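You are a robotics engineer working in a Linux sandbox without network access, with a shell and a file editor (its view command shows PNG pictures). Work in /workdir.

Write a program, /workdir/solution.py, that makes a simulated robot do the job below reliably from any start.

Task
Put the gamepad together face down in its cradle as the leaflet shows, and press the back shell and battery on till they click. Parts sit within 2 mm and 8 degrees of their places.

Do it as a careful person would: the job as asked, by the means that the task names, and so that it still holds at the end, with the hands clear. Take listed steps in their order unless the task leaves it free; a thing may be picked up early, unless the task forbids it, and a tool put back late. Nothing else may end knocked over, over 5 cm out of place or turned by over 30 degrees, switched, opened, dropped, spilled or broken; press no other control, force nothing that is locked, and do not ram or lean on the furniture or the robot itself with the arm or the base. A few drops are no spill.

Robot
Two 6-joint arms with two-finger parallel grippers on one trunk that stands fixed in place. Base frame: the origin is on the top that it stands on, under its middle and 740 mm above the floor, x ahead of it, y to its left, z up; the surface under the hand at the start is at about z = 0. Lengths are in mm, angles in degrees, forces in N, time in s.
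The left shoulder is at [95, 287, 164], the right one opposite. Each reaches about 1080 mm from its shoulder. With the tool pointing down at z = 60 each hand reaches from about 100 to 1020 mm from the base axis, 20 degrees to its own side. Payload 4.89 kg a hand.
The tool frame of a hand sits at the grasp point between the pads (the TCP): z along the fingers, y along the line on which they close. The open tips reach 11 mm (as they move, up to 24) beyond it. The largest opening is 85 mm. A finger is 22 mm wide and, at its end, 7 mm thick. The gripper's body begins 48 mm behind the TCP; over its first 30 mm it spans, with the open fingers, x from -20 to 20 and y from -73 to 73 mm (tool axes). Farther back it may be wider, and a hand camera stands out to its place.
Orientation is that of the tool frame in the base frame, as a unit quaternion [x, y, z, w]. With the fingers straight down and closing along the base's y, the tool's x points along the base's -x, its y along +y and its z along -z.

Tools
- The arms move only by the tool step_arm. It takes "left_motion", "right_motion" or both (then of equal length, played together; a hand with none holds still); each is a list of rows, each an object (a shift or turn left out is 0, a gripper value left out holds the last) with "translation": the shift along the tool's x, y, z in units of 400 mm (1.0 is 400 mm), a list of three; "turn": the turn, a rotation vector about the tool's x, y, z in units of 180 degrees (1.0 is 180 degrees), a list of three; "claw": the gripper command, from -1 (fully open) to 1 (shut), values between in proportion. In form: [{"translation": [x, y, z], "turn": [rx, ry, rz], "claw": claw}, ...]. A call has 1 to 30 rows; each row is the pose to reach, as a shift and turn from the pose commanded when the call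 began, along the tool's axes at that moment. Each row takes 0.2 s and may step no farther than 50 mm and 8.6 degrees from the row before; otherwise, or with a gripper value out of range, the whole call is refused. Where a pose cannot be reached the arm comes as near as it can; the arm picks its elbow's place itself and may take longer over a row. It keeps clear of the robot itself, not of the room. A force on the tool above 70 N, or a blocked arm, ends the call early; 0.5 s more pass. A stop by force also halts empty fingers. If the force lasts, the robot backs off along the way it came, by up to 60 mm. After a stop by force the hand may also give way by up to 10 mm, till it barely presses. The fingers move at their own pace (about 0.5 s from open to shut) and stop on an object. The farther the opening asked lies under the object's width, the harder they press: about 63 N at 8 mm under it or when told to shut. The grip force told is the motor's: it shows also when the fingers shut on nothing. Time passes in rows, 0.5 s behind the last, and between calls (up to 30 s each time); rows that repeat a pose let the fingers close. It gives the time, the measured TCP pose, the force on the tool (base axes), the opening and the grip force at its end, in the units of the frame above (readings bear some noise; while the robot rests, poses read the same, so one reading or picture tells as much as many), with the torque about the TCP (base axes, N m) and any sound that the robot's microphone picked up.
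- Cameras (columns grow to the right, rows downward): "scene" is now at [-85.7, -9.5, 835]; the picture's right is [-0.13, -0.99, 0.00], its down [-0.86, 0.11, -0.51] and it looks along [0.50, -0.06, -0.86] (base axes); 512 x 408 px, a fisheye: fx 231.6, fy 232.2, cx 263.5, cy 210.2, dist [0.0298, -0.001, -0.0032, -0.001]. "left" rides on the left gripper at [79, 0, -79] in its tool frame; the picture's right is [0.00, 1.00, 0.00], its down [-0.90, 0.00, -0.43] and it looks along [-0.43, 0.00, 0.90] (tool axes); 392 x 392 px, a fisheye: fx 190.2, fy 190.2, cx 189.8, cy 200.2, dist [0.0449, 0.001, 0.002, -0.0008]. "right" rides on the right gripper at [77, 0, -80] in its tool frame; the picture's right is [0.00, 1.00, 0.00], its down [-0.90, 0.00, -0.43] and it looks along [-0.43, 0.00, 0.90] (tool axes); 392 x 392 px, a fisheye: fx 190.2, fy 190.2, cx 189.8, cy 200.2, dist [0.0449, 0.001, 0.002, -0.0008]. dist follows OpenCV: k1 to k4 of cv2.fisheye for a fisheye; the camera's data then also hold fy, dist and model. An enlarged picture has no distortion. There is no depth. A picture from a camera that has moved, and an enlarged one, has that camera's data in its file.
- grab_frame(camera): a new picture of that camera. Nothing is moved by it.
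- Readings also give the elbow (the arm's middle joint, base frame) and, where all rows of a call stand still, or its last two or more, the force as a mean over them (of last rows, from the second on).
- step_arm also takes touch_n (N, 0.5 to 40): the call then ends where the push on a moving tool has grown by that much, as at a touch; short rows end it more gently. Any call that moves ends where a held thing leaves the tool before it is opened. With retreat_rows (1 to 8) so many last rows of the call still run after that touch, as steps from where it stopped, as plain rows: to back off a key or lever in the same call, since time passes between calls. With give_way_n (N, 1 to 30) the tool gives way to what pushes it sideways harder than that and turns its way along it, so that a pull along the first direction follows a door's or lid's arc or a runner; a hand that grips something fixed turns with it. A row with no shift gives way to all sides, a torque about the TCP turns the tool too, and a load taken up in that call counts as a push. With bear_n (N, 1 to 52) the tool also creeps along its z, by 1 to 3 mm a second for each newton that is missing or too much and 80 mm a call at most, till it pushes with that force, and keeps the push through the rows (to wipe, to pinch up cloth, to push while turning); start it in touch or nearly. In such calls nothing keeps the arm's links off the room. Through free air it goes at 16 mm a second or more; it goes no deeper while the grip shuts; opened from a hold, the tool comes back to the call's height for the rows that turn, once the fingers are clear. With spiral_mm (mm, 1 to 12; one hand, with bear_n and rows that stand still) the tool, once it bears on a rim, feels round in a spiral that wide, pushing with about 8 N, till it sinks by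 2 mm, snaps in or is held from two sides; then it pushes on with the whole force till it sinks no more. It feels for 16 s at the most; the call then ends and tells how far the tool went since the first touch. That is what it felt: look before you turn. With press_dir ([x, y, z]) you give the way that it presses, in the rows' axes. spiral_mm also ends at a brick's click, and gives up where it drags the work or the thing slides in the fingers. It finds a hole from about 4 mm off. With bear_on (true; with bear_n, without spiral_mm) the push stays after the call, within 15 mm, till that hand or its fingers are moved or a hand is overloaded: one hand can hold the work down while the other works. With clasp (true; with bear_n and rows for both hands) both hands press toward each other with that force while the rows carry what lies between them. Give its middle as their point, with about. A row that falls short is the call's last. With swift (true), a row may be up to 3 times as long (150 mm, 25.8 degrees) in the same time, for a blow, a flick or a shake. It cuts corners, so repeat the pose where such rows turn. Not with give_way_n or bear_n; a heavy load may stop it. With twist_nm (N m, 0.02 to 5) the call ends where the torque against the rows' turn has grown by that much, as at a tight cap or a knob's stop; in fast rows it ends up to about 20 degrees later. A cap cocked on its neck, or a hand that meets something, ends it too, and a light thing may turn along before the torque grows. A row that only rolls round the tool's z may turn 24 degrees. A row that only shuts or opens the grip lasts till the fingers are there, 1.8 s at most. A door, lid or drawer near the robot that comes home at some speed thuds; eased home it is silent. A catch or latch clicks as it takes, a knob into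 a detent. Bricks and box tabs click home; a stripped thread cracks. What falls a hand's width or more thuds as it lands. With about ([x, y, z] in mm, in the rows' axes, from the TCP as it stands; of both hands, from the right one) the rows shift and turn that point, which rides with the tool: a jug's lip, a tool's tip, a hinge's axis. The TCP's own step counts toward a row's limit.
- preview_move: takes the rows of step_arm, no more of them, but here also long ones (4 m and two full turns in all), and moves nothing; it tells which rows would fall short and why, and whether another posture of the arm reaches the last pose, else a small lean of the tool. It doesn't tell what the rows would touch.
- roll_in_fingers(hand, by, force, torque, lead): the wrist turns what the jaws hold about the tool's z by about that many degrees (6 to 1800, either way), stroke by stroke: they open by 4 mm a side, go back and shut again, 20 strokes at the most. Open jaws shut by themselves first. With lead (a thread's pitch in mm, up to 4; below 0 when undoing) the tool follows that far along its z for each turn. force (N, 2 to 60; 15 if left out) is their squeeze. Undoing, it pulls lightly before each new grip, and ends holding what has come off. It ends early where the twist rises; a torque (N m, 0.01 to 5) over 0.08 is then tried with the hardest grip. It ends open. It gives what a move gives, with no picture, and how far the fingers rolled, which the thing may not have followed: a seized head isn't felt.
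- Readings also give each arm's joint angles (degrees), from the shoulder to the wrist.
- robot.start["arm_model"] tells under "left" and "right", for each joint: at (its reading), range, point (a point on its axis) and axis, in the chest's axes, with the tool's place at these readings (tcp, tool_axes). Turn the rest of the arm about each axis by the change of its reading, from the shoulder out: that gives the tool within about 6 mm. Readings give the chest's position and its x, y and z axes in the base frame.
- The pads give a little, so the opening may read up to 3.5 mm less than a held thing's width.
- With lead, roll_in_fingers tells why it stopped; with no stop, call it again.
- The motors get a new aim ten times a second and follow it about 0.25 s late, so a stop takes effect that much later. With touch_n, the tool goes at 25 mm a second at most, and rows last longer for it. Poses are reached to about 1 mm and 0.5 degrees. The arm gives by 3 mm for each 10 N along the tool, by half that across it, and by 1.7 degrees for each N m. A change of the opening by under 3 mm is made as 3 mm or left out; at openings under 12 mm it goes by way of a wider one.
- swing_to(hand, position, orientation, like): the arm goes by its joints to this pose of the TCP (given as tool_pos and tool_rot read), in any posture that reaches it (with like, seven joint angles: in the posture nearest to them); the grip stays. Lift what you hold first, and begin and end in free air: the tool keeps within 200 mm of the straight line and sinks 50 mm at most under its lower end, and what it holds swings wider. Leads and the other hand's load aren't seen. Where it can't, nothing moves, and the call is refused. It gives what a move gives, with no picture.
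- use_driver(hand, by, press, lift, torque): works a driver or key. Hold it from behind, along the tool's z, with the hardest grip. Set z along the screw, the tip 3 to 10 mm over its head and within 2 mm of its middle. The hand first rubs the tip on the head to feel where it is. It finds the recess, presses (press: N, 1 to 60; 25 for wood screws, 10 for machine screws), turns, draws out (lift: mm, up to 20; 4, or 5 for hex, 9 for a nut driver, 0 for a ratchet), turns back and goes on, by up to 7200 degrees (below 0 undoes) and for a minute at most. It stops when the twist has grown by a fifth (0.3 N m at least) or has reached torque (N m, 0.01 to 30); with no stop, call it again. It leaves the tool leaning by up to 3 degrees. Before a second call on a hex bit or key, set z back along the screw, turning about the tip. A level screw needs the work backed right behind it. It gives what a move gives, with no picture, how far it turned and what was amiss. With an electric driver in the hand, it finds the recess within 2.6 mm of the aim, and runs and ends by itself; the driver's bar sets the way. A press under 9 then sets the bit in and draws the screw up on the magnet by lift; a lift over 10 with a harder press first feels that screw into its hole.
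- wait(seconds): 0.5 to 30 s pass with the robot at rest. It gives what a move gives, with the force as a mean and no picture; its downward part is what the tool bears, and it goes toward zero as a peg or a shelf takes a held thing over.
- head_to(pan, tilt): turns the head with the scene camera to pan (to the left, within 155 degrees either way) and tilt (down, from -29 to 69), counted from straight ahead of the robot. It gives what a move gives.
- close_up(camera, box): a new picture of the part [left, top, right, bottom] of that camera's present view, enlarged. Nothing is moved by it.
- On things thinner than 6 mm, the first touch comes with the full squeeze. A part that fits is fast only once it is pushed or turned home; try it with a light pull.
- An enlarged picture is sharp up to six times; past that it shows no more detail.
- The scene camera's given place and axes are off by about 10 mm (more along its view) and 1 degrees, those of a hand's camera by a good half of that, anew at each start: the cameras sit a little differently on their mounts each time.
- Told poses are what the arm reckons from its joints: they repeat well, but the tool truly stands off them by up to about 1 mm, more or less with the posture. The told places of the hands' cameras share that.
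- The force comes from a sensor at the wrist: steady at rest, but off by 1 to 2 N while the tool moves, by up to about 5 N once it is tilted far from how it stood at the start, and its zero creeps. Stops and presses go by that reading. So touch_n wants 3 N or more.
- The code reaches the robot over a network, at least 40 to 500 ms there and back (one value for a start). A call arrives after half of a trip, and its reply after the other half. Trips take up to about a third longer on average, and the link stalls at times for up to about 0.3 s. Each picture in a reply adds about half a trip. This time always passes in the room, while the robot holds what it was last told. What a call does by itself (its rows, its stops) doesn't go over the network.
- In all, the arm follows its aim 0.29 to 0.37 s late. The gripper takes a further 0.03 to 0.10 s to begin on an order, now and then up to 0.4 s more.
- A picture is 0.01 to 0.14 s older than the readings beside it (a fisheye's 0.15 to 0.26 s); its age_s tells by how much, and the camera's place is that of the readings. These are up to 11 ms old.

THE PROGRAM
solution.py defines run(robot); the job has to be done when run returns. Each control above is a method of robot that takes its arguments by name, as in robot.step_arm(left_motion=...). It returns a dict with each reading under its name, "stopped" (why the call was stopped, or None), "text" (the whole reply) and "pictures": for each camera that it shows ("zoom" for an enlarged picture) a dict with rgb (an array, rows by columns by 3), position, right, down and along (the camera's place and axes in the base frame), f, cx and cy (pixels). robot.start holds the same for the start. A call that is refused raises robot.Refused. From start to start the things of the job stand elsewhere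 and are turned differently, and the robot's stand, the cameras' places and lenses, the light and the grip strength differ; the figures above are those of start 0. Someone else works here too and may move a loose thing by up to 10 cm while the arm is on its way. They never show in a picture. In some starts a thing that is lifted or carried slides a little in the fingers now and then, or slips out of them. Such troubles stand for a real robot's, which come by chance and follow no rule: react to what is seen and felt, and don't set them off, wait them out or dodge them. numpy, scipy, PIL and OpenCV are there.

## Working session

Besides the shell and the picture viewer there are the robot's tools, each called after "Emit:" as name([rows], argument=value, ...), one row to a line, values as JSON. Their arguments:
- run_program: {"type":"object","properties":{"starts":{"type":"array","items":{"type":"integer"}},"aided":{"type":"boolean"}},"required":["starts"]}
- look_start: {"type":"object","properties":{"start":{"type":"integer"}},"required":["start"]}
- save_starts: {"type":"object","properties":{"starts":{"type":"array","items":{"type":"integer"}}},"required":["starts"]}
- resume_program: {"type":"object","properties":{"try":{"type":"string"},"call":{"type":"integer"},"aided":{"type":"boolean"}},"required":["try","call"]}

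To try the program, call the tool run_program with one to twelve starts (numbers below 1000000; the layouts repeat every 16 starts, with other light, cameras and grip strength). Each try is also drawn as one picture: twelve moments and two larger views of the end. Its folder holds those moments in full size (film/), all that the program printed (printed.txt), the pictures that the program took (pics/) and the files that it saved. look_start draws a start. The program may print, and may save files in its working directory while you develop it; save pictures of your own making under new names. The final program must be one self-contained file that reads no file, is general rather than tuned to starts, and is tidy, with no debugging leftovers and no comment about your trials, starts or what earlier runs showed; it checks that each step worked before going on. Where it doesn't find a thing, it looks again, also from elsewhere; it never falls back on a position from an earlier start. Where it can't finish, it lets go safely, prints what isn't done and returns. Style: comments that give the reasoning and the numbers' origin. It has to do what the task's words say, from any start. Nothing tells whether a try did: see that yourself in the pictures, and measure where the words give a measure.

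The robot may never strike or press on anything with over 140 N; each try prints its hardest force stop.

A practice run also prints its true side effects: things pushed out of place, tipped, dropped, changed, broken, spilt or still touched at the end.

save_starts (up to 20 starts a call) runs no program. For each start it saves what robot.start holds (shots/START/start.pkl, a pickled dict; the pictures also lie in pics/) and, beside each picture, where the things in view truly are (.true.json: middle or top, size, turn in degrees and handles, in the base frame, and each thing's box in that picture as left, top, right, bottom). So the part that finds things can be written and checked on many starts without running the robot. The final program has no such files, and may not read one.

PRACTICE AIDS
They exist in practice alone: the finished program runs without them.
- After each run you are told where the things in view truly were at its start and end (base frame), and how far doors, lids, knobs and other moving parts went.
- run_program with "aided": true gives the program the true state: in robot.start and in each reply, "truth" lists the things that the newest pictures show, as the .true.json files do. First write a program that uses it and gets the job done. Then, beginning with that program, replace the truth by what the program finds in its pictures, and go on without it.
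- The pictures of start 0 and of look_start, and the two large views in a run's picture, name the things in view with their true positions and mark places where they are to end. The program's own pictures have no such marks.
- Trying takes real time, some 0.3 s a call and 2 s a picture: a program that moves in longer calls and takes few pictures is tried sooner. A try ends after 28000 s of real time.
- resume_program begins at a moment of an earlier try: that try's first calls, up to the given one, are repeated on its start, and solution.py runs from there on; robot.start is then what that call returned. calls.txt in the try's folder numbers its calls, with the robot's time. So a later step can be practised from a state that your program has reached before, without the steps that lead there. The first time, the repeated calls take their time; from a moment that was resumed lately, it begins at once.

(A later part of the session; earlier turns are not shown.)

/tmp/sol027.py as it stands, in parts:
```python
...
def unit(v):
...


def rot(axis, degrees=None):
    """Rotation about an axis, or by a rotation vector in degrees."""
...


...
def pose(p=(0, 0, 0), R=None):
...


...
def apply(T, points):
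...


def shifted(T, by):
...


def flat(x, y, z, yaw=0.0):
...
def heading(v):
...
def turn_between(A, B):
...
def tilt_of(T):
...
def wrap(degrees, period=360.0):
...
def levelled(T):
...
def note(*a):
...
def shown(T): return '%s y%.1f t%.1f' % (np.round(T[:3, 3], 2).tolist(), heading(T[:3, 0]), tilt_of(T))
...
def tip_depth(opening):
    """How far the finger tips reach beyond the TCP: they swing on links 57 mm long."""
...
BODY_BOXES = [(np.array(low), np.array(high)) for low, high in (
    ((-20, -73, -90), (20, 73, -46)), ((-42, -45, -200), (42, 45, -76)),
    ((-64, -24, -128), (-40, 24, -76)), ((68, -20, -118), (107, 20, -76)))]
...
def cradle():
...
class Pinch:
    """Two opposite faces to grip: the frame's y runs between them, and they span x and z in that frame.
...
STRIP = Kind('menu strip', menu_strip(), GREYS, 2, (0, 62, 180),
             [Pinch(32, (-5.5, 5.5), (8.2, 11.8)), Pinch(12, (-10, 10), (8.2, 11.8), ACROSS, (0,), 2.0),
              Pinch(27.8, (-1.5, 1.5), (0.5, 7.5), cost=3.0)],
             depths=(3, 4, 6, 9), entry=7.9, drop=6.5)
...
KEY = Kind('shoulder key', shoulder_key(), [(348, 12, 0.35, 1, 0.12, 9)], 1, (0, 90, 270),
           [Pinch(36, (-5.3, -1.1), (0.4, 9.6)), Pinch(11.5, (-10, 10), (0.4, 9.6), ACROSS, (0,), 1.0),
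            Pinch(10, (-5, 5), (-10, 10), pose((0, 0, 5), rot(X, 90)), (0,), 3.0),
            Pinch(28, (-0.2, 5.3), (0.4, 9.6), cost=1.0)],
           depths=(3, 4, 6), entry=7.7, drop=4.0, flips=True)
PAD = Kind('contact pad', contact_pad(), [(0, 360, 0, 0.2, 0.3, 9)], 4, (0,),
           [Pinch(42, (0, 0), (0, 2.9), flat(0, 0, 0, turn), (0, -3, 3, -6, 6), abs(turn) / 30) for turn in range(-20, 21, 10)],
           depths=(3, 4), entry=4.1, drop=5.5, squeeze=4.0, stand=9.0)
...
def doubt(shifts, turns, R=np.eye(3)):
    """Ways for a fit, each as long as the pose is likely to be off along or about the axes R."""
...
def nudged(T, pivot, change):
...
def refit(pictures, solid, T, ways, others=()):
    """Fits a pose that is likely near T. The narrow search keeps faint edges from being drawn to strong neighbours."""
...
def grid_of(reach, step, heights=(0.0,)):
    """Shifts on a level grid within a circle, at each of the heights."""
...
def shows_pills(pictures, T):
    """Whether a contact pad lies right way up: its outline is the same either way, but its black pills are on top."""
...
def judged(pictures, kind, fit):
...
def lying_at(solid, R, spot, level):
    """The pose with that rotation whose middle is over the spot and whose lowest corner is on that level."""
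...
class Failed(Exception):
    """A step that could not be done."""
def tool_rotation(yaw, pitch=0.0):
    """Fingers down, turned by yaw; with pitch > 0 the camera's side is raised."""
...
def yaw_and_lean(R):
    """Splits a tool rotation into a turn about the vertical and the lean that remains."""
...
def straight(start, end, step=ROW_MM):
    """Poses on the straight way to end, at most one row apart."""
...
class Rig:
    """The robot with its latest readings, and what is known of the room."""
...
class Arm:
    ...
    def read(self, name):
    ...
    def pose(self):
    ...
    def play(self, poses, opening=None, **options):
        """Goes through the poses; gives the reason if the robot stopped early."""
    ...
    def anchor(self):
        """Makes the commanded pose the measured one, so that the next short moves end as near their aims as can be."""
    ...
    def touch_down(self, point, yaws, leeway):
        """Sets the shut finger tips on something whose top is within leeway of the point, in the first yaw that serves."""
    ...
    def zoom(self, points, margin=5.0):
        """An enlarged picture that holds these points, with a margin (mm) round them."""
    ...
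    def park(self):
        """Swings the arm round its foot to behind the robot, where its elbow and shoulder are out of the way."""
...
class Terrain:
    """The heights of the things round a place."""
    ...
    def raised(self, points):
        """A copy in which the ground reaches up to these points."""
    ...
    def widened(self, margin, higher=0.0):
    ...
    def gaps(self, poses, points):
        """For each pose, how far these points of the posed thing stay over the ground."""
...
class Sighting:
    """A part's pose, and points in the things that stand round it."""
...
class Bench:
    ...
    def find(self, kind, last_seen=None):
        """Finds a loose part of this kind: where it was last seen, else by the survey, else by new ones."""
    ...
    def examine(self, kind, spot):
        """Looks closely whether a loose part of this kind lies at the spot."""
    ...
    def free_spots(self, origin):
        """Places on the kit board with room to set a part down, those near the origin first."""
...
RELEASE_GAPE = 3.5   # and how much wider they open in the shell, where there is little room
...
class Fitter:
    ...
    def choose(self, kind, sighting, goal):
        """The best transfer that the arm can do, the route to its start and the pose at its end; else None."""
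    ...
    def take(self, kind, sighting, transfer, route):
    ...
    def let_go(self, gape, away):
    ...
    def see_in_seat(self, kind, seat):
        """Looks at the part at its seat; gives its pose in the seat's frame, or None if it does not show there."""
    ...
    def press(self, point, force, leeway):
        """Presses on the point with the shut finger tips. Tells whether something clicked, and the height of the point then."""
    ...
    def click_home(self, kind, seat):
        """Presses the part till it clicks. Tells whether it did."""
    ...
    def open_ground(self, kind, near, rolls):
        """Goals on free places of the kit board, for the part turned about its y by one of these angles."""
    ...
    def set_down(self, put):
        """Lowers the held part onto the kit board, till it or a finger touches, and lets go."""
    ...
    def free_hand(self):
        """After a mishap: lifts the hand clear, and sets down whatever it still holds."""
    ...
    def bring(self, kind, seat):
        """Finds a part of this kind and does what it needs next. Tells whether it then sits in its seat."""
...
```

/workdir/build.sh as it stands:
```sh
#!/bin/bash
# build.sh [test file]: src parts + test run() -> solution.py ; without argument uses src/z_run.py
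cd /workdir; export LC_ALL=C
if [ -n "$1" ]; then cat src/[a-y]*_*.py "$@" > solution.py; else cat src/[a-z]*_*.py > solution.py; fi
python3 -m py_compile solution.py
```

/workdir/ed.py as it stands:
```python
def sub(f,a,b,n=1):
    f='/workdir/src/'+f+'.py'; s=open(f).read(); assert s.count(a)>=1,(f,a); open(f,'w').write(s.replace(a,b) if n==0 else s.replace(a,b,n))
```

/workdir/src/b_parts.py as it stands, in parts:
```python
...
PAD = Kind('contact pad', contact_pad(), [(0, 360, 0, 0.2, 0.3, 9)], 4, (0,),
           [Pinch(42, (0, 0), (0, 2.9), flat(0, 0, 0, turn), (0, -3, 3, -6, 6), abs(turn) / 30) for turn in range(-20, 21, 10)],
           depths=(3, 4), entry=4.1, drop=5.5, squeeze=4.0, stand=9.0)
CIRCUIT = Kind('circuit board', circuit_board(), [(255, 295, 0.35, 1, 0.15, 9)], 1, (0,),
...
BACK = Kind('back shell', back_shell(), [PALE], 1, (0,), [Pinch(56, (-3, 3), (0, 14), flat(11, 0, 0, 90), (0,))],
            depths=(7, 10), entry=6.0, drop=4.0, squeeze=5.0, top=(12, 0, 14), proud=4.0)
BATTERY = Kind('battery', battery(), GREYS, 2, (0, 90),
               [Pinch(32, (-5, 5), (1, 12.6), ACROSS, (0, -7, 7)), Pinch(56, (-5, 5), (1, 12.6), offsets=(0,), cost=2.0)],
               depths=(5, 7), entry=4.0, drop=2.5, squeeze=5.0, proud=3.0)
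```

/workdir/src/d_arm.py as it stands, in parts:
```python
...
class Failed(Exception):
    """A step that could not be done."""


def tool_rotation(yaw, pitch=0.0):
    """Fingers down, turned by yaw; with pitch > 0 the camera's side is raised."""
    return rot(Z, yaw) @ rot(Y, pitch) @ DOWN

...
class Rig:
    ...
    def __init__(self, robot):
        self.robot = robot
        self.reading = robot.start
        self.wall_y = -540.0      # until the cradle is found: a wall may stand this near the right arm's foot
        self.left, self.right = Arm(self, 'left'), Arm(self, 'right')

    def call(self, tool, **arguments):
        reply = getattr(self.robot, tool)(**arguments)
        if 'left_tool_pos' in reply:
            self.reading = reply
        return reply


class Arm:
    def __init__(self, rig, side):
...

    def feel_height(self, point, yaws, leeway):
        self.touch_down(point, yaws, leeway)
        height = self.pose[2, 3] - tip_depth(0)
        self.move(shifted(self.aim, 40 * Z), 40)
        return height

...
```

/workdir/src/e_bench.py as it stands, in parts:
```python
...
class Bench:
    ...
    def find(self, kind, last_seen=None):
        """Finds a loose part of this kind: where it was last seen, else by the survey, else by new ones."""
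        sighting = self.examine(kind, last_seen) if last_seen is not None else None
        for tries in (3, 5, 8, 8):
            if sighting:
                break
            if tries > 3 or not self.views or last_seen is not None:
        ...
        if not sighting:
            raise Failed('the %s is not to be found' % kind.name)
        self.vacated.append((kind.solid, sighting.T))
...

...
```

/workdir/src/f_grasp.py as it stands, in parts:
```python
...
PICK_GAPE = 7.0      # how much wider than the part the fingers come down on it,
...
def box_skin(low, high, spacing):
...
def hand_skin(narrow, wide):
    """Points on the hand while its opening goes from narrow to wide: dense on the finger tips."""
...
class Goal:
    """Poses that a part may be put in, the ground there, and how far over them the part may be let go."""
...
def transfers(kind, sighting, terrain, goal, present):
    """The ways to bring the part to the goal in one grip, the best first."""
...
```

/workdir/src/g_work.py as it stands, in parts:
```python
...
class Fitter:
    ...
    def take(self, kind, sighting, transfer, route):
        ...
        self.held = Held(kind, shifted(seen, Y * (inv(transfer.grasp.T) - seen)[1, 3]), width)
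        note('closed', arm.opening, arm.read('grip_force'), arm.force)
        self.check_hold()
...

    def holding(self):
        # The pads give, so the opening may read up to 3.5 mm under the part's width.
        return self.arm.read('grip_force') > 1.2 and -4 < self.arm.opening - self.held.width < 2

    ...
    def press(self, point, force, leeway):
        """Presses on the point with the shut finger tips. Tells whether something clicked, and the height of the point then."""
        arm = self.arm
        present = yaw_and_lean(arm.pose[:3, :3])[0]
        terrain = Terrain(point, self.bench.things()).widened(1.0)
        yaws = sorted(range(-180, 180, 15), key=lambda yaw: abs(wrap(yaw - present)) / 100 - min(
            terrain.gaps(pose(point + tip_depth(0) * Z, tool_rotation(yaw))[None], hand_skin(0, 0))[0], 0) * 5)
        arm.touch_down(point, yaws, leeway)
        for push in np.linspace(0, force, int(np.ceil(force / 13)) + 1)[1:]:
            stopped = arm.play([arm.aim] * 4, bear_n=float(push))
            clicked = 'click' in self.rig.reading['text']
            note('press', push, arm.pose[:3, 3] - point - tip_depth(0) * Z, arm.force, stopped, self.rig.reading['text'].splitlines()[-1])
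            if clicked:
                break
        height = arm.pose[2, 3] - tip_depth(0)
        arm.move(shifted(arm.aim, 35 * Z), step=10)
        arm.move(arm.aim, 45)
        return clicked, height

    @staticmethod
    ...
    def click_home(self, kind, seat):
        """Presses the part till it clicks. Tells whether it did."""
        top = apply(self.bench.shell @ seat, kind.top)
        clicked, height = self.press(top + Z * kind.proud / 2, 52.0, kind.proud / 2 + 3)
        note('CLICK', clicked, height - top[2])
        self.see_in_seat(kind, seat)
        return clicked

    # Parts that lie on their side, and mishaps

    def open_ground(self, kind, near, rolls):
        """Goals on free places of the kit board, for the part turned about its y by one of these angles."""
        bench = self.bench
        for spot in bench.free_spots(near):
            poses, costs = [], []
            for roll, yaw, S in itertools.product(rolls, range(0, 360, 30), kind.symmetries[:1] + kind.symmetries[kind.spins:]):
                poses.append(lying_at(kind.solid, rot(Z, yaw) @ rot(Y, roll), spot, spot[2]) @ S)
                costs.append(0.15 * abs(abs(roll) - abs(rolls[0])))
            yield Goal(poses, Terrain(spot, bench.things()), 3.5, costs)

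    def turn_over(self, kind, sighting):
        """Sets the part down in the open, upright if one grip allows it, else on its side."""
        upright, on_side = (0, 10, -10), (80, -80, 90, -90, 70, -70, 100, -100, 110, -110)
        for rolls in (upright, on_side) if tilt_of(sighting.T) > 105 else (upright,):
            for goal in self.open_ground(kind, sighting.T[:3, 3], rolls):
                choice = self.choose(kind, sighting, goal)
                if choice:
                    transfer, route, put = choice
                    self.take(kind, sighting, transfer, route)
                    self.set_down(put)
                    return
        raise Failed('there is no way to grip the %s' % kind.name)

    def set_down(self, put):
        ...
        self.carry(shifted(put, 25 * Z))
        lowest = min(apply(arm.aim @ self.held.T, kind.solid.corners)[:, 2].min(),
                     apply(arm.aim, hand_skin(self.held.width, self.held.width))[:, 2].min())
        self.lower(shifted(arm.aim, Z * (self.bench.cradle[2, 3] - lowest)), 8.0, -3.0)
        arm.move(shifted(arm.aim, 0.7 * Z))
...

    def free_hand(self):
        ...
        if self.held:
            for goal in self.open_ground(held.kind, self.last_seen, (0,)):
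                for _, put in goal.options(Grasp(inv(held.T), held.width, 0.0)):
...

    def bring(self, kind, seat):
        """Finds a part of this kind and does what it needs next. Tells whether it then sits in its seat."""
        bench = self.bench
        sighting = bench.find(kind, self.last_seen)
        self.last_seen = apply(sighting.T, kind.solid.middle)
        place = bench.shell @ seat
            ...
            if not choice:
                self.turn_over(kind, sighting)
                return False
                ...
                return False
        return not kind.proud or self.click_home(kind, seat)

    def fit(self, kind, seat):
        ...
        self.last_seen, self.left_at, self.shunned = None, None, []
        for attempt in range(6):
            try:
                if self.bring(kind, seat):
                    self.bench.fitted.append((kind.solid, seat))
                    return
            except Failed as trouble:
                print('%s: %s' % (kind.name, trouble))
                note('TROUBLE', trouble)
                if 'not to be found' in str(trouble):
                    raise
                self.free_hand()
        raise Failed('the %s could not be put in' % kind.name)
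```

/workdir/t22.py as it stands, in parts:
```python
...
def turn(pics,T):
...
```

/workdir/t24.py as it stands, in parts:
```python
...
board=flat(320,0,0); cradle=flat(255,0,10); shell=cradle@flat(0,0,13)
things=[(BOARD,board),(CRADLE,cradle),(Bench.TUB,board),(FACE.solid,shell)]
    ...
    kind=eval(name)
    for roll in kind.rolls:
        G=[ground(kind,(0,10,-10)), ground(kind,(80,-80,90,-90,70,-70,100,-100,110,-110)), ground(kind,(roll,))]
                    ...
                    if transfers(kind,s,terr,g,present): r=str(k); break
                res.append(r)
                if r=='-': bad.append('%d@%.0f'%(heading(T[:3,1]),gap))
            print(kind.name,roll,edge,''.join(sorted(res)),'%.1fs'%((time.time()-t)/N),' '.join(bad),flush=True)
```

View /workdir/v/l.png

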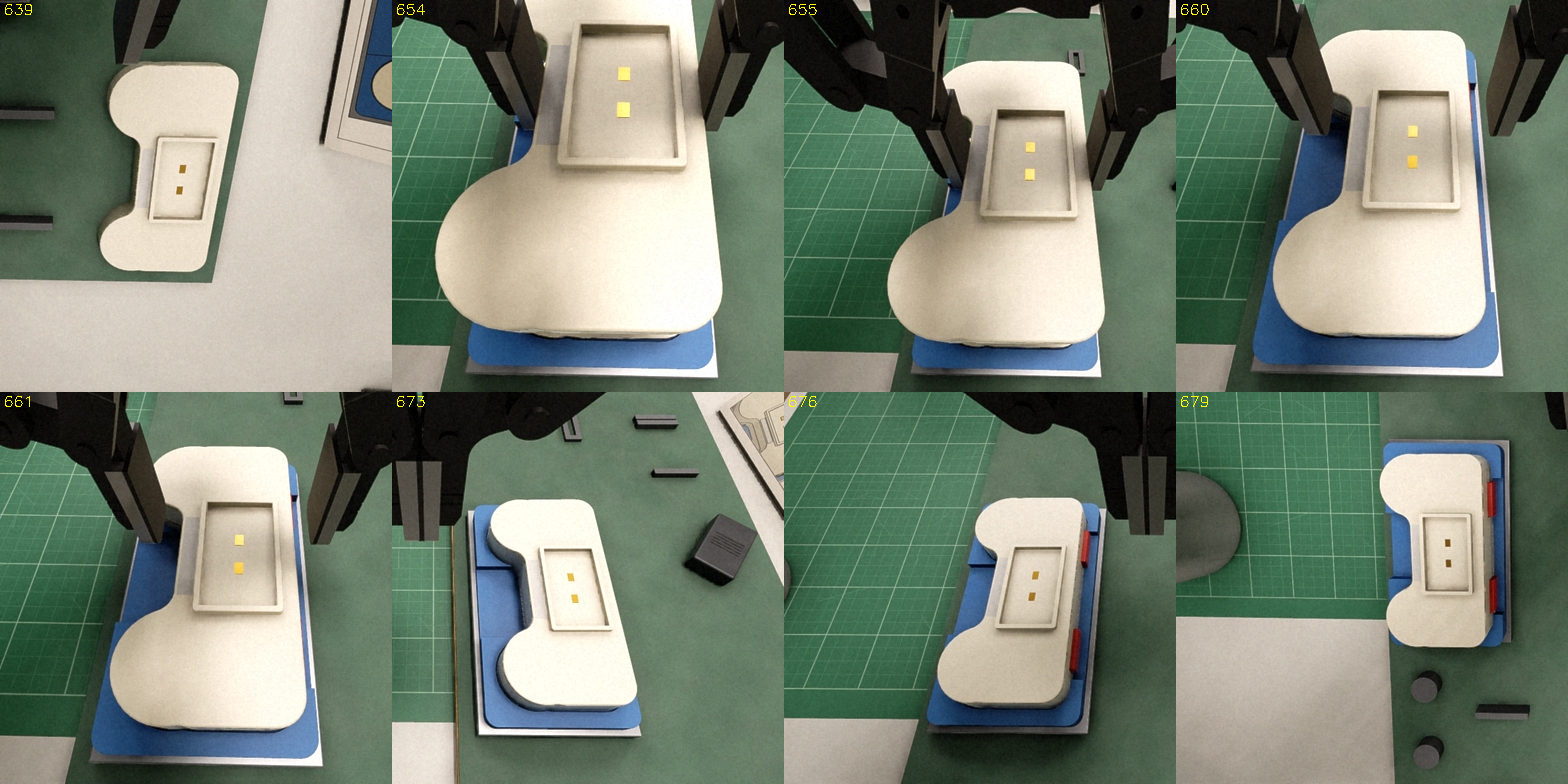

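View /workdir/v/l9.png

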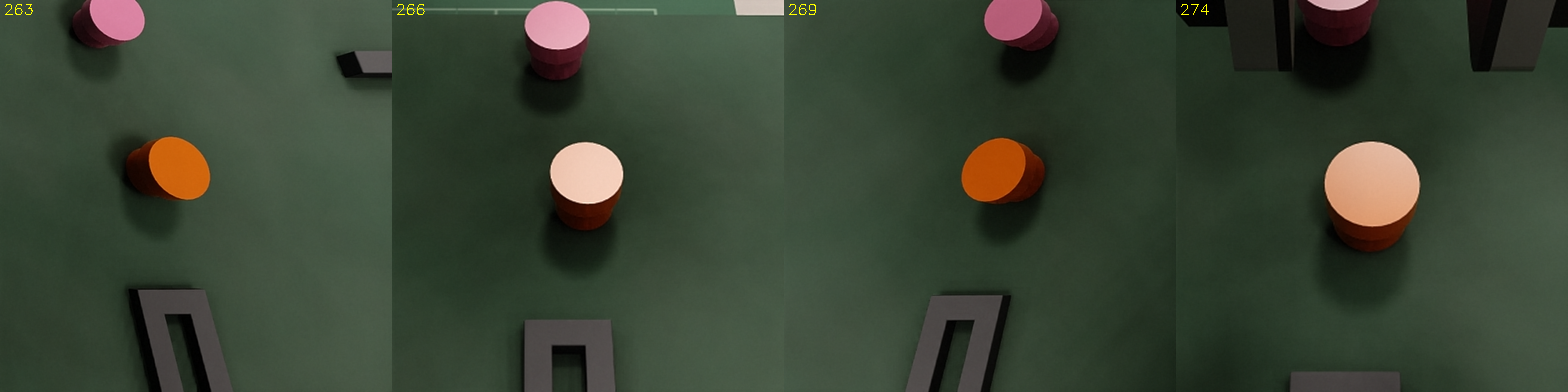

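```bash
cd /workdir && cat > /tmp/e.py <<'EOF'
import sys; sys.path.insert(0,'/workdir')
from ed import sub
sub('d_arm','''    """A step that could not be done."""
''','''    """A step that could not be done."""


class Lost(Failed):
    """A part that no search has found, so that trying again is of no use."""
''')
sub('d_arm','''        self.wall_y = -540.0 ''','''        self.snaps = 0            # how often a catch has been heard to take
        self.wall_y = -540.0 ''')
sub('d_arm','''            self.reading = reply
''','''            self.reading = reply
        heard = reply['text'].partition('heard:')[2]
        if heard: note('HEARD', heard)
        self.snaps += 'snap' in heard or 'click' in heard
''')
sub('d_arm','''    def feel_height(self''','''    def lift_off(self):
        """Rises after a press, which leaves the commanded pose as deep as the arm gave (up to 16 mm)."""
        self.play(straight(self.aim, shifted(self.aim, 45 * Z), 10) + [shifted(self.aim, 45 * Z)] * 2)
        self.anchor()
        self.move(self.aim, 45)

    def feel_height(self''')
sub('e_bench',"raise Failed('the %s is not to be found' % kind.name)","raise Lost('the %s is not to be found' % kind.name)")
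sub('g_work','''        """Presses on the point with the shut finger tips. Tells whether something clicked, and the height of the point then."""
        arm = self.arm
        present = yaw_and_lean(arm.pose[:3, :3])[0]
        terrain = Terrain(point, self.bench.things()).widened(1.0)
        yaws = sorted(range(-180, 180, 15), key=lambda yaw: abs(wrap(yaw - present)) / 100 - min(
            terrain.gaps(pose(point + tip_depth(0) * Z, tool_rotation(yaw))[None], hand_skin(0, 0))[0], 0) * 5)
        arm.touch_down(point, yaws, leeway)
        for push in np.linspace(0, force, int(np.ceil(force / 13)) + 1)[1:]:
            stopped = arm.play([arm.aim] * 4, bear_n=float(push))
            clicked = 'click' in self.rig.reading['text']
            note('press', push, arm.pose[:3, 3] - point - tip_depth(0) * Z, arm.force, stopped, self.rig.reading['text'].splitlines()[-1])
            if clicked:
                break
        height = arm.pose[2, 3] - tip_depth(0)
        arm.move(shifted(arm.aim, 35 * Z), step=10)
        arm.move(arm.aim, 45)
        return clicked, height
''','''        """Presses on the point with the shut finger tips, harder and harder up to that force, till something snaps in."""
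        arm, snaps = self.arm, self.rig.snaps
        self.set_tips_on(point, leeway)
        for push in np.linspace(0, force, int(np.ceil(force / 13)) + 1)[1:]:
            if self.rig.snaps == snaps:
                stopped = arm.play([arm.aim] * 4, bear_n=float(push))
                note('press', push, arm.pose[:3, 3] - point - tip_depth(0) * Z, arm.force, stopped)
        arm.lift_off()

    def set_tips_on(self, point, leeway):
        """Touches the point with the shut fingers, turned so that they keep off what stands beside it."""
        present = yaw_and_lean(self.arm.pose[:3, :3])[0]
        terrain = Terrain(point, self.bench.things()).widened(1.0)
        yaws = sorted(range(-180, 180, 15), key=lambda yaw: abs(wrap(yaw - present)) / 100 - min(
            terrain.gaps(pose(point + tip_depth(0) * Z, tool_rotation(yaw))[None], hand_skin(0, 0))[0], 0) * 5)
        self.arm.touch_down(point, yaws, leeway)
''')
sub('g_work','''        """Presses the part till it clicks. Tells whether it did."""
        top = apply(self.bench.shell @ seat, kind.top)
        clicked, height = self.press(top + Z * kind.proud / 2, 52.0, kind.proud / 2 + 3)
        note('CLICK', clicked, height - top[2])
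        self.see_in_seat(kind, seat)
        return clicked
''','''        """Presses the part on: catches take with up to 45 N, and 52 N is the most that the arm can bear on."""
        self.press(apply(self.bench.shell @ seat, kind.top) + Z * kind.proud / 2, 52.0, kind.proud / 2 + 3)
''')
sub('g_work','''    def open_ground(self, kind, near, rolls):
        """Goals on free places of the kit board, for the part turned about its y by one of these angles."""
        bench = self.bench
        for spot in bench.free_spots(near):
            poses, costs = [], []
            for roll, yaw, S in itertools.product(rolls, range(0, 360, 30), kind.symmetries[:1] + kind.symmetries[kind.spins:]):
                poses.append(lying_at(kind.solid, rot(Z, yaw) @ rot(Y, roll), spot, spot[2]) @ S)
                costs.append(0.15 * abs(abs(roll) - abs(rolls[0])))
            yield Goal(poses, Terrain(spot, bench.things()), 3.5, costs)

    def turn_over(self, kind, sighting):
        """Sets the part down in the open, upright if one grip allows it, else on its side."""
        upright, on_side = (0, 10, -10), (80, -80, 90, -90, 70, -70, 100, -100, 110, -110)
        for rolls in (upright, on_side) if tilt_of(sighting.T) > 105 else (upright,):
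            for goal in self.open_ground(kind, sighting.T[:3, 3], rolls):
                choice = self.choose(kind, sighting, goal)
                if choice:
                    transfer, route, put = choice
                    self.take(kind, sighting, transfer, route)
                    self.set_down(put)
                    return
        raise Failed('there is no way to grip the %s' % kind.name)
''','''    def open_ground(self, kind, near, attitudes):
        """Goals on free places of the kit board, for the part in one of these attitudes, at best the first."""
        bench = self.bench
        for spot in bench.free_spots(near):
            poses, costs = [], []
            for R, yaw, S in itertools.product(attitudes, range(0, 360, 30), kind.symmetries[:1] + kind.symmetries[kind.spins:]):
                poses.append(lying_at(kind.solid, rot(Z, yaw) @ R, spot, spot[2]) @ S)
                costs.append(0.15 * abs(tilt_of(R) - tilt_of(attitudes[0])))
            # The rubber pad only turns over from its edge, where the hand has to stay higher; a short fall does it no harm.
            yield Goal(poses, Terrain(spot, bench.things()), 15.0 if kind is PAD else 3.5, costs)

    def rearrange(self, kind, sighting):
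        """Brings a part that cannot go straight in one step nearer to that.

        It is set down in the open: upright if one grip allows it, else on its side, else as it lies.
        Where the fingers have no room at all, it is dragged out.
        """
        stages = [rolled(0, 10), [sighting.T[:3, :3]]]
        if tilt_of(sighting.T) > 105:
            stages.insert(1, rolled(60, 70, 80) if kind is PAD else rolled(80, 90, 70, 100, 110))
        for attitudes in stages:
            for goal in self.open_ground(kind, sighting.T[:3, 3], attitudes):
                choice = self.choose(kind, sighting, goal)
                if choice:
                    transfer, route, put = choice
                    self.take(kind, sighting, transfer, route)
                    self.set_down(put)
                    return
        self.drag(kind, sighting)

    def drag(self, kind, sighting):
        """Bears lightly on the part with the shut fingers, whose rubber holds it better than the table does, and moves it."""
        arm, middle = self.arm, apply(sighting.T, kind.solid.middle)
        move = roomier(kind, sighting, Terrain(middle, self.bench.things()))
        if move is None or middle[2] > self.bench.shell[2, 3]:
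            raise Failed('there is no way to grip the %s' % kind.name)
        top = np.r_[middle[:2], apply(sighting.T, kind.solid.corners)[:, 2].max()]
        # A part that is no higher than the board is touched on its outer side.
        self.set_tips_on(top + unit(move[:3]) * 4 * (top[2] < self.bench.cradle[2, 3] + 1.5), 5)
        note('drag', move)
        arm.play([arm.aim] * 2 + [nudged(arm.aim, middle, move * k) for k in np.linspace(0, 1, 17)[1:]], bear_n=4)
        arm.lift_off()
        self.last_seen = middle + move[:3]
''')
sub('g_work',"self.open_ground(held.kind, self.last_seen, (0,))","self.open_ground(held.kind, self.last_seen, rolled(0))")
sub('g_work','''        lowest = min(apply(arm.aim @ self.held.T, kind.solid.corners)[:, 2].min(),
                     apply(arm.aim, hand_skin(self.held.width, self.held.width))[:, 2].min())
''','''        # The hand itself stops 2 mm short of the board.
        lowest = min(apply(arm.aim @ self.held.T, kind.solid.corners)[:, 2].min(),
                     apply(arm.aim, hand_skin(self.held.width, self.held.width))[:, 2].min(),
                     apply(arm.aim, np.vstack([box_skin(*box, 50) for box in BODY_BOXES]))[:, 2].min() - 5)
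''')
sub('g_work',"self.turn_over(kind, sighting)","self.rearrange(kind, sighting)")
sub('g_work','''        return not kind.proud or self.click_home(kind, seat)
''','''        if kind.proud:
            self.click_home(kind, seat)
        return not kind.proud
''')
sub('g_work','''        for attempt in range(6):
            try:
                if self.bring(kind, seat):
                    self.bench.fitted.append((kind.solid, seat))
                    return
            except Failed as trouble:
                print('%s: %s' % (kind.name, trouble))
                note('TROUBLE', trouble)
                if 'not to be found' in str(trouble):
                    raise
                self.free_hand()
''','''        snaps, done = self.rig.snaps, False
        # A part that lies badly takes up to five rounds; the others are for mishaps.
        for attempt in range(9):
            try:
                done = self.bring(kind, seat)
            except Lost:
                raise
            except Failed as trouble:
                print('%s: %s' % (kind.name, trouble))
                note('TROUBLE', trouble)
                self.free_hand()
            if done or kind.proud and self.rig.snaps > snaps:
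                self.bench.fitted.append((kind.solid, seat))
                return
''')
sub('g_work','''        """Finds a part of this kind and does what it needs next. Tells whether it then sits in its seat."""''',
'''        """Finds a part of this kind and does what it needs next.

        Tells whether it is then seen to be in. For a part that clips on, only its snap tells that.
        """''')
sub('g_work',"-4 < self.arm.opening - self.held.width < 2","-4.5 < self.arm.opening - self.held.width < 2")
sub('b_parts',"[Pinch(42, (0, 0), (0, 2.9), flat(0, 0, 0, turn), (0, -3, 3, -6, 6), abs(turn) / 30) for turn in range(-20, 21, 10)],\n           depths=(3, 4), entry=4.1, drop=5.5, squeeze=4.0",
 "[Pinch(42, (0, 0), (0, 2.9), flat(0, 0, 0, turn), (0, -3, 3, -6, 6), abs(turn) / 30) for turn in range(-20, 21, 10)],\n           depths=(2, 3, 4), entry=4.1, drop=5.5, squeeze=3.5")
sub('b_parts',"top=(12, 0, 14), proud=4.0)","top=(12, 0, 14), proud=2.0)")
sub('b_parts',"squeeze=5.0, proud=3.0)","squeeze=5.0, proud=2.5)")
open('/workdir/src/f_grasp.py','a').write('''

def rolled(*angles):
    """The attitudes of a part that is turned about its y by these angles, either way."""
    return [rot(Y, sign * angle) for angle in angles for sign in ((1, -1) if angle else (1,))]


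def roomier(kind, sighting, terrain):
    """The least shift and turn about its middle that gives the fingers room to take the part from above; else None."""
    T, solid = sighting.T, kind.solid
    middle, width = apply(T, solid.middle), round(solid.high[1] - solid.low[1])
    grip = pose(np.r_[middle[:2], apply(T, solid.corners)[:, 2].max() - 6 + tip_depth(width)], tool_rotation(heading(T[:3, 1]) - 90))
    fingers = hand_skin(width, width + PICK_GAPE)
    fingers, core = fingers[fingers[:, 2] > -75], solid.middle + 0.85 * (solid.corners - solid.middle)
    moves = sorted((np.r_[shift, 0, 0, turn] for shift in grid_of(28, 4) for turn in range(-90, 91, 15)),
                   key=lambda move: np.linalg.norm(move[:3]) + abs(move[5]) / 5)
    terrain = terrain.raised(sighting.clutter)
    for margin in (7.0, 4.0):
        ground = terrain.widened(margin)
        for move in moves[1:]:
            if np.linalg.norm(move[:3]) >= 4 and ground.gaps(nudged(grip, middle, move)[None], fingers)[0] > 0:
                way = np.array([nudged(T, middle, move * k) for k in (0.2, 0.4, 0.6, 0.8, 1)])
                if terrain.gaps(way, core).min() > -1:
                    return move
    return None
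''')
sub('f_grasp',"for move in moves[1:]:","for move in moves:")
EOF
python /tmp/e.py && python - <<'EOF'
import re
s=open('/workdir/t24.py').read()
s=s.replace("""                res.append(r)""","""                if r=='-':
                    mv=roomier(kind,s,terr)
                    if mv is not None:
                        s=Sighting(nudged(T,apply(T,kind.solid.middle),mv),s.clutter); r='x'
                        for k,g in enumerate(G):
                            if k==1 and roll<105: continue
                            if transfers(kind,s,terr,g,present): r='abc'[k]; break
                        bad.append('%.0f/%d'%(np.linalg.norm(mv[:3]),mv[5]))
                res.append(r)""").replace("for roll in kind.rolls:","for roll in kind.rolls[:2]+kind.rolls[2:]*(kind is STRIP):\n        if roll==0 and kind not in (KEY,STRIP): continue")
open('/workdir/t24.py','w').write(s)
EOF
(python t24.py 14 KEY,STRIP > o1.txt &  python t24.py 10 "BUTTONS['green'],CROSS,MOTOR" > o2.txt; wait); cat o1.txt o2.txt
```

```text
shoulder key 0 near 00000000000000 2.8s 
shoulder key 0 end 000000aaaaaaaa 3.6s 4/30 4/45 4/45 4/45 4/60 4/-30 4/30 8/15
shoulder key 90 near 00000000222222 1.3s 
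shoulder key 90 end -022222aaaaaaa 1.9s 8/-30 4/-30 4/-45 8/15 -127@0 4/30 4/-45 4/-15
menu strip 0 near 00000000000000 1.6s 
menu strip 0 end 00000000000000 0.9s 
menu strip 62 near 00000002aaaaaa 1.2s 16/0 4/-45 16/0 8/0 4/30 12/0
menu strip 62 end -00aaaaaaaaaaa 1.5s 4/-45 4/45 -67@5 4/-45 4/60 4/60 4/75 4/75 4/75 4/30 4/30 4/30
menu strip 180 near 1111111122222b 0.8s 8/-30
menu strip 180 end 1112bbbbbbbbbb 1.3s 4/-60 4/30 8/-75 8/-30 8/-30 8/60 4/45 4/-60 4/-60 4/45
green button 80 near 002aaaaaaa 1.5s 16/0 16/0 12/0 12/0 16/0 12/-15 16/0
green button 80 end 02aaaacccc 2.0s 4/-75 4/-75 8/75 8/-90 4/45 4/45 8/75 12/-75
cross key 70 near 0000000000 1.8s 
cross key 70 end 00000002aa 1.3s 4/-15 4/15
motor 90 near 00aaaaaaaa 0.8s 16/0 16/0 20/0 16/-15 4/45 16/15 16/0 16/0
motor 90 end 0000222aac 0.7s 8/75 8/-90 4/-45
```

```bash
cd /workdir && grep -n "roomier\|def rolled\|lift_off\|class Lost" src/*.py && cat > /tmp/e.py <<'EOF'
import sys; sys.path.insert(0,'/workdir')
from ed import sub
sub('f_grasp','''                way = np.array([nudged(T, middle, move * k) for k in (0.2, 0.4, 0.6, 0.8, 1)])
                if terrain.gaps(way, core).min() > -1:
                    return move
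    return None
''','''                if terrain.gaps(np.array(dragged(T, middle, move)), core).min() > -1:
                    return move
    return None


def dragged(T, pivot, move):
    """The poses of a drag: the shift comes first, to make room for the turn."""
    return [nudged(T, pivot, np.r_[move[:3] * min(1, 2.5 * k), move[3:] * k]) for k in np.linspace(0, 1, 19)[1:]]
''')
sub('g_work',"[nudged(arm.aim, middle, move * k) for k in np.linspace(0, 1, 17)[1:]], bear_n=4)","dragged(arm.aim, middle, move), bear_n=4)")
EOF
python /tmp/e.py && cat > t_pad.py <<'EOF'


def run(robot):
    np.set_printoptions(suppress=True, precision=2)
    rig = Rig(robot)
    rig.left.park()
    f = Fitter(rig)
    arm, bench = f.arm, f.bench
    s = bench.find(PAD)
    goal = next(f.open_ground(PAD, s.T[:3, 3], rolled(0)))
    goal.drop = 3.5
    tr, route, put = f.choose(PAD, s, goal)
    f.take(PAD, s, tr, route)
    f.set_down(put)
    for n in range(18):
        try:
            s = bench.examine(PAD, f.last_seen) if n == 0 or s is None else s
            note('pad', shown(s.T))
            if tilt_of(s.T) > 20:
                f.rearrange(PAD, s); s = None
                continue
            tr, route, put = f.choose(PAD, s, Goal([shifted(s.T, 3 * Z)], Terrain(s.T[:3, 3], bench.things()), 3.5))
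            f.take(PAD, s, tr, route)
            arm.move(shifted(arm.aim, -35 * Z), step=12)
            before, w0, g0 = arm.pose @ f.held.T, arm.opening, arm.read('grip_force')
            if n % 2:
                arm.play([arm.aim] * 2, arm.opening + 3.1)
            w1 = arm.opening
            f.let_go(RELEASE_GAPE, 35 * Z)
            pic = [arm.zoom(apply(before, PAD.solid.corners), 20)]
            T = shifted(levelled(before), Z * (bench.cradle[2, 3] - before[2, 3]))
            fit = judged(pic, PAD, refit(pic, PAD.solid, T, doubt((2, 2, 0.01), (0.01, 0.01, 5))))
            note('CYCLE', n % 2, w0, g0, w1, 'h %.1f' % (before[2, 3] - T[2, 3]), (fit.T[:3, 3] - T[:3, 3])[:2], 'turn %.1f share %.2f' % (turn_between(fit.T, T), fit.share), shows_pills(pic, fit.T))
            s = Sighting(fit.T, s.clutter) if fit.share > 0.5 else None
        except Failed as e:
            note('TROUBLE', e); f.free_hand(); s = None
    try:
        # flip on purpose, then recover
        s = bench.examine(PAD, f.last_seen)
        for goal in f.open_ground(PAD, s.T[:3, 3], rolled(110, 105)):
            c = f.choose(PAD, s, goal)
            note('flip plan', bool(c))
            if c:
                f.take(PAD, s, c[0], c[1]); f.set_down(c[2]); break
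        for k in range(3):
            s = bench.find(PAD, f.last_seen)
            note('pad', shown(s.T))
            if tilt_of(s.T) > 20: f.rearrange(PAD, s)
            else: break
    except Failed as e:
        note('TROUBLE', e)
EOF
./build.sh t_pad.py
```

```text
src/d_arm.py:22:class Lost(Failed):
src/d_arm.py:302:    def lift_off(self):
src/f_grasp.py:114:def rolled(*angles):
src/f_grasp.py:119:def roomier(kind, sighting, terrain):
src/g_work.py:269:        arm.lift_off()
src/g_work.py:339:        move = roomier(kind, sighting, Terrain(middle, self.bench.things()))
src/g_work.py:347:        arm.lift_off()
```

Emit:
run_program(starts=[0,9])

```text
start 0: the program ran to its end; ended at 455 s after 344 calls; force stops 1, the hardest at 70 N; side effects: none; picture: runs/031_start0/film.png
truly, at the start (base frame, mm): gamepad face shell middle [390.0, 195.0, 26.0], turned -90.0 degrees; cross key middle [113.0, -76.0, 6.0], turned -121.0 degrees; orange gamepad button middle [143.0, 59.0, 6.0], turned -53.0 degrees; blue gamepad button middle [137.0, 135.0, 6.0], turned 45.0 degrees; menu key strip middle [275.0, 256.0, 16.0], turned 61.0 degrees; shoulder key middle [216.0, 168.0, 15.0], turned 82.0 degrees; shoulder key middle [350.0, 310.0, 6.0], turned -176.0 degrees; small vibration motor middle [258.0, 160.0, 19.0], turned 19.0 degrees; small vibration motor middle [159.0, 98.0, 9.0], turned -62.0 degrees; rubber contact pad middle [228.0, -145.0, 21.0], turned -90.0 degrees; rubber contact pad middle [228.0, -210.0, 21.0], turned -90.0 degrees; gamepad circuit board middle [300.0, -210.0, 23.0], turned -90.0 degrees; gamepad back shell middle [395.0, -210.0, 19.0], turned -90.0 degrees; clip-on battery middle [431.0, -19.0, 17.0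], turned -115.0 degrees; gamepad leaflet middle [587.0, -78.0, 133.0], turned -89.0 degrees; fuses case middle [667.0, 342.0, 32.0], turned -92.0 degrees
truly, at the end (base frame, mm): gamepad face shell middle [390.0, 195.0, 26.0], turned -90.0 degrees; cross key middle [113.0, -76.0, 6.0], turned -121.0 degrees; menu key strip middle [275.0, 256.0, 16.0], turned 61.0 degrees; shoulder key middle [216.0, 168.0, 15.0], turned 82.0 degrees; shoulder key middle [350.0, 310.0, 6.0], turned -176.0 degrees; small vibration motor middle [258.0, 160.0, 19.0], turned 20.0 degrees; rubber contact pad middle [228.0, -145.0, 21.0], turned -90.0 degrees; rubber contact pad middle [365.0, -86.0, 12.0], turned 89.0 degrees; gamepad circuit board middle [300.0, -210.0, 23.0], turned -90.0 degrees; gamepad back shell middle [395.0, -210.0, 19.0], turned -90.0 degrees; clip-on battery middle [431.0, -19.0, 17.0], turned -115.0 degrees; gamepad kit board middle [320.0, -10.0, 10.0], turned -90.0 degrees; gamepad leaflet middle [587.0, -78.0, 133.0], turned -89.0 degrees; gamepad cradle middle [255.0, -10.0, 20.0], turned -90.0 degrees; hinges case middle [657.0, -515.0, 32.0], turned -95.0 degrees

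start 9: the program ran to its end; ended at 546 s after 379 calls; force stops 2, the hardest at 70 N; side effects: none; picture: runs/031_start9/film.png
truly, at the start (base frame, mm): gamepad face shell middle [393.0, 176.0, 26.0], turned 89.0 degrees; cross key middle [91.0, 190.0, 6.0], turned -3.0 degrees; orange gamepad button middle [314.0, 236.0, 16.0], turned -147.0 degrees; green gamepad button middle [138.0, -79.0, 6.0], turned 171.0 degrees; pink gamepad button middle [309.0, 274.0, 16.0], turned -122.0 degrees; blue gamepad button middle [159.0, 52.0, 6.0], turned 101.0 degrees; white gamepad button middle [140.0, 132.0, 6.0], turned -53.0 degrees; menu key strip middle [199.0, 303.0, 6.0], turned 24.0 degrees; shoulder key middle [176.0, 176.0, 5.0], turned 91.0 degrees; shoulder key middle [214.0, 182.0, 15.0], turned -33.0 degrees; small vibration motor middle [136.0, 90.0, 9.0], turned -141.0 degrees; small vibration motor middle [260.0, 303.0, 9.0], turned 7.0 degrees; rubber contact pad middle [228.0, -145.0, 21.0], turned -90.0 degrees; rubber contact pad middle [228.0, -210.0, 21.0], turned -90.0 degrees; gamepad circuit board middle [300.0, -210.0, 23.0], turned -90.0 degrees; gamepad back shell middle [395.0, -210.0, 19.0], turned -90.0 degrees
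truly, at the end (base frame, mm): gamepad face shell middle [393.0, 176.0, 26.0], turned 89.0 degrees; cross key middle [91.0, 190.0, 6.0], turned -3.0 degrees; orange gamepad button middle [314.0, 236.0, 16.0], turned -147.0 degrees; pink gamepad button middle [309.0, 274.0, 16.0], turned -122.0 degrees; rubber contact pad middle [363.0, -68.0, 12.0], turned 180.0 degrees; rubber contact pad middle [228.0, -210.0, 21.0], turned -90.0 degrees; gamepad circuit board middle [300.0, -210.0, 23.0], turned -90.0 degrees; gamepad back shell middle [395.0, -210.0, 19.0], turned -90.0 degrees; clip-on battery middle [371.0, 26.0, 17.0], turned -147.0 degrees; gamepad kit board middle [320.0, -10.0, 10.0], turned -90.0 degrees; gamepad cradle middle [255.0, -10.0, 20.0], turned -90.0 degrees; gamepad leaflet middle [597.0, -7.0, 133.0], turned -83.0 degrees; hinges case middle [657.0, -515.0, 32.0], turned -95.0 degrees
```

```bash
cd /workdir && for d in $(ls -d runs/* | tail -2); do echo $d; grep -E 'CYCLE|TROUBLE|STOP|HEARD|flip' $d/log.txt | cut -c1-150; tail -14 $d/log.txt | cut -c1-170; done
```

```text
runs/031_start0
[  89] STOP stopped in row 14 (right hand): the force on the tool passed its limit at 70 N (the readings are from after the stop); the commanded pose 
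[ 110] STOP stopped in row 2 (right hand): the held thing left the tool; the commanded pose is now the measured one [364.7, -84.8, 33.3] y179.9 t180.0
[ 118] CYCLE 0 39.2 3.5 39.2 h 4.3 [ 0.2  -0.13] turn 0.2 share 0.69 True
[ 136] CYCLE 1 38.1 6.6 41.6 h 4.8 [-0.18 -0.11] turn 0.1 share 0.72 True
[ 151] CYCLE 0 40.5 6.8 40.5 h 4.3 [-0.26 -0.21] turn 0.2 share 0.74 True
[ 167] CYCLE 1 40.5 6.3 43.6 h 4.7 [-0.22 -0.11] turn 0.1 share 0.76 True
[ 178] STOP stopped in row 7 (right hand): the held thing left the tool; the commanded pose is now the measured one [365.0, -84.6, 73.8] y179.9 t179.9
[ 178] TROUBLE stopped in row 7 (right hand): the held thing left the tool; the commanded pose is now the measured one
[ 203] CYCLE 1 39.2 4.2 42.9 h 4.1 [-0.   -0.19] turn 0.1 share 0.68 True
[ 217] CYCLE 0 39.2 2.7 39.2 h 4.9 [0.26 0.01] turn 0.0 share 0.68 True
[ 233] CYCLE 1 39.2 3.4 42.9 h 4.4 [-0.02  0.08] turn 0.0 share 0.72 True
[ 248] CYCLE 0 39.2 2.4 39.2 h 5.2 [-0.17 -0.21] turn 0.0 share 0.71 True
[ 266] CYCLE 1 38.7 4.4 42.0 h 4.2 [-0.13 -0.32] turn 0.1 share 0.72 True
[ 283] CYCLE 0 37.6 7.2 37.6 h 5.0 [-0.28  0.06] turn 0.1 share 0.72 True
[ 301] CYCLE 1 39.2 3.0 42.0 h 4.8 [-0.15 -0.13] turn 0.1 share 0.73 True
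[ 315] STOP stopped in row 5 (right hand): the held thing left the tool; the commanded pose is now the measured one [365.2, -85.1, 38.2] y179.4 t179.7
[ 315] TROUBLE stopped in row 5 (right hand): the held thing left the tool; the commanded pose is now the measured one
[ 336] STOP stopped in row 2 (right hand): the held thing left the tool; the commanded pose is now the measured one [365.1, -86.2, 33.4] y179.2 t179.7
[ 346] CYCLE 1 38.7 3.7 41.6 h 5.3 [-0.78 -0.3 ] turn 0.2 share 0.70 True
[ 357] STOP stopped in row 2 (right hand): the held thing left the tool; the commanded pose is now the measured one [365.0, -86.6, 33.9] y179.1 t179.8
[ 365] CYCLE 0 40.5 10.1 40.5 h 4.9 [-0.06  0.11] turn 0.0 share 0.71 True
[ 383] CYCLE 1 38.1 6.4 41.1 h 4.2 [-0.37  0.03] turn 0.0 share 0.74 True
[ 396] STOP stopped in row 5 (right hand): the held thing left the tool; the commanded pose is now the measured one [365.2, -86.5, 38.2] y179.1 t179.8
[ 396] TROUBLE stopped in row 5 (right hand): the held thing left the tool; the commanded pose is now the measured one
[ 423] CYCLE 1 39.2 3.0 42.9 h 4.3 [-0.48 -0.14] turn 0.2 share 0.72 True
[ 429] flip plan False
[ 430] flip plan False
[ 430] flip plan False
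[ 431] flip plan False
[ 407] chose cost 5.2 w 42 lean 0/0 yaw -0/90 refused 0 [-0.  -0.  21.3]
[ 409] again [ 0.44  0.18 -0.49] turn 0.1 tilt 0.0 support 0.63 share 0.78 in 0.90
[ 411] down [-0.19 -0.3  -0.21] 0.23 [-0.5 -0.4 -0.2] None
[ 414] closed 39.2 2.9 [-0.9 -0.1  1.6]
[ 423] CYCLE 1 39.2 3.0 42.9 h 4.3 [-0.48 -0.14] turn 0.2 share 0.72 True
[ 429] examine contact pad [365. -86.  16.] -> [364.77, -86.61, 10.29] y89.1 t0.2 support 0.59 inside 0.94 score 0.96
[ 429]   share 0.74 sunk 0.00
[ 429] flip plan False
[ 430] flip plan False
[ 430] flip plan False
[ 431] flip plan False
[ 437] examine contact pad [365. -86.  16.] -> [364.71, -86.6, 10.09] y-0.9 t0.1 support 0.53 inside 0.94 score 0.89
[ 437]   share 0.74 sunk 0.00
[ 437] pad [364.71, -86.6, 10.09] y-0.9 t0.1
runs/031_start9
[ 113] STOP stopped in row 2 (right hand): the force on the tool passed its limit at 70 N (the readings are from after the stop); the commanded pose i
[ 113] TROUBLE the contact pad is not held as meant
[ 132] TROUBLE the contact pad is not held as meant
[ 152] TROUBLE the contact pad is not held as meant
[ 173] STOP stopped in row 2 (right hand): the held thing left the tool; the commanded pose is now the measured one [365.4, -69.2, 35.5] y-179.8 t179.
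[ 173] TROUBLE the contact pad is not held as meant
[ 190] TROUBLE the contact pad is not held as meant
[ 219] CYCLE 1 39.2 3.0 42.4 h 4.4 [0.13 0.12] turn 0.3 share 0.76 True
[ 235] CYCLE 0 39.2 4.3 39.2 h 4.7 [-0.27  0.23] turn 0.0 share 0.76 True
[ 243] STOP stopped in row 1 (right hand): the force on the tool passed its limit at 70 N (the readings are from after the stop); the commanded pose i
[ 243] TROUBLE the contact pad is not held as meant
[ 272] CYCLE 0 39.2 3.3 39.2 h 4.9 [-0.31  0.33] turn 0.2 share 0.74 True
[ 292] CYCLE 1 39.2 3.6 42.8 h 4.6 [0.35 0.31] turn 0.0 share 0.75 True
[ 301] STOP stopped in row 2 (right hand): the held thing left the tool; the commanded pose is now the measured one [363.9, -68.1, 36.3] y179.5 t180.0
[ 301] TROUBLE the contact pad is not held as meant
[ 334] CYCLE 1 38.4 6.2 41.2 h 5.0 [-0.05  0.57] turn 0.1 share 0.73 True
[ 344] TROUBLE the contact pad is not held as meant
[ 364] TROUBLE the contact pad is not held as meant
[ 388] TROUBLE the contact pad is not held as meant
[ 406] TROUBLE the contact pad is not held as meant
[ 433] CYCLE 0 39.2 3.6 39.2 h 3.8 [0.01 0.09] turn 0.1 share 0.77 True
[ 442] STOP stopped in row 2 (right hand): the held thing left the tool; the commanded pose is now the measured one [363.3, -66.7, 35.5] y179.7 t179.7
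[ 442] TROUBLE the contact pad is not held as meant
[ 451] flip plan False
[ 452] flip plan False
[ 452] flip plan False
[ 453] flip plan False
[ 439] down [ 0.44 -0.05 -0.11] 0.11 [0.2 0.2 0.1] None
[ 442] STOP stopped in row 2 (right hand): the held thing left the tool; the commanded pose is now the measured one [363.3, -66.7, 35.5] y179.7 t179.7
[ 442] closed 40.0 0.3 [-0.3  0.3 -0.5]
[ 442] hold 40.0 0.3
[ 442] TROUBLE the contact pad is not held as meant
[ 450] examine contact pad [363. -67.  12.] -> [362.99, -67.39, 9.96] y-0.3 t0.2 support 0.66 inside 0.93 score 1.03
[ 450]   share 0.81 sunk 0.00
[ 451] flip plan False
[ 452] flip plan False
[ 452] flip plan False
[ 453] flip plan False
[ 460] examine contact pad [363. -67.  12.] -> [362.95, -67.49, 9.76] y-0.3 t0.2 support 0.59 inside 0.92 score 0.96
[ 460]   share 0.81 sunk 0.00
[ 461] pad [362.95, -67.49, 9.76] y-0.3 t0.2
```

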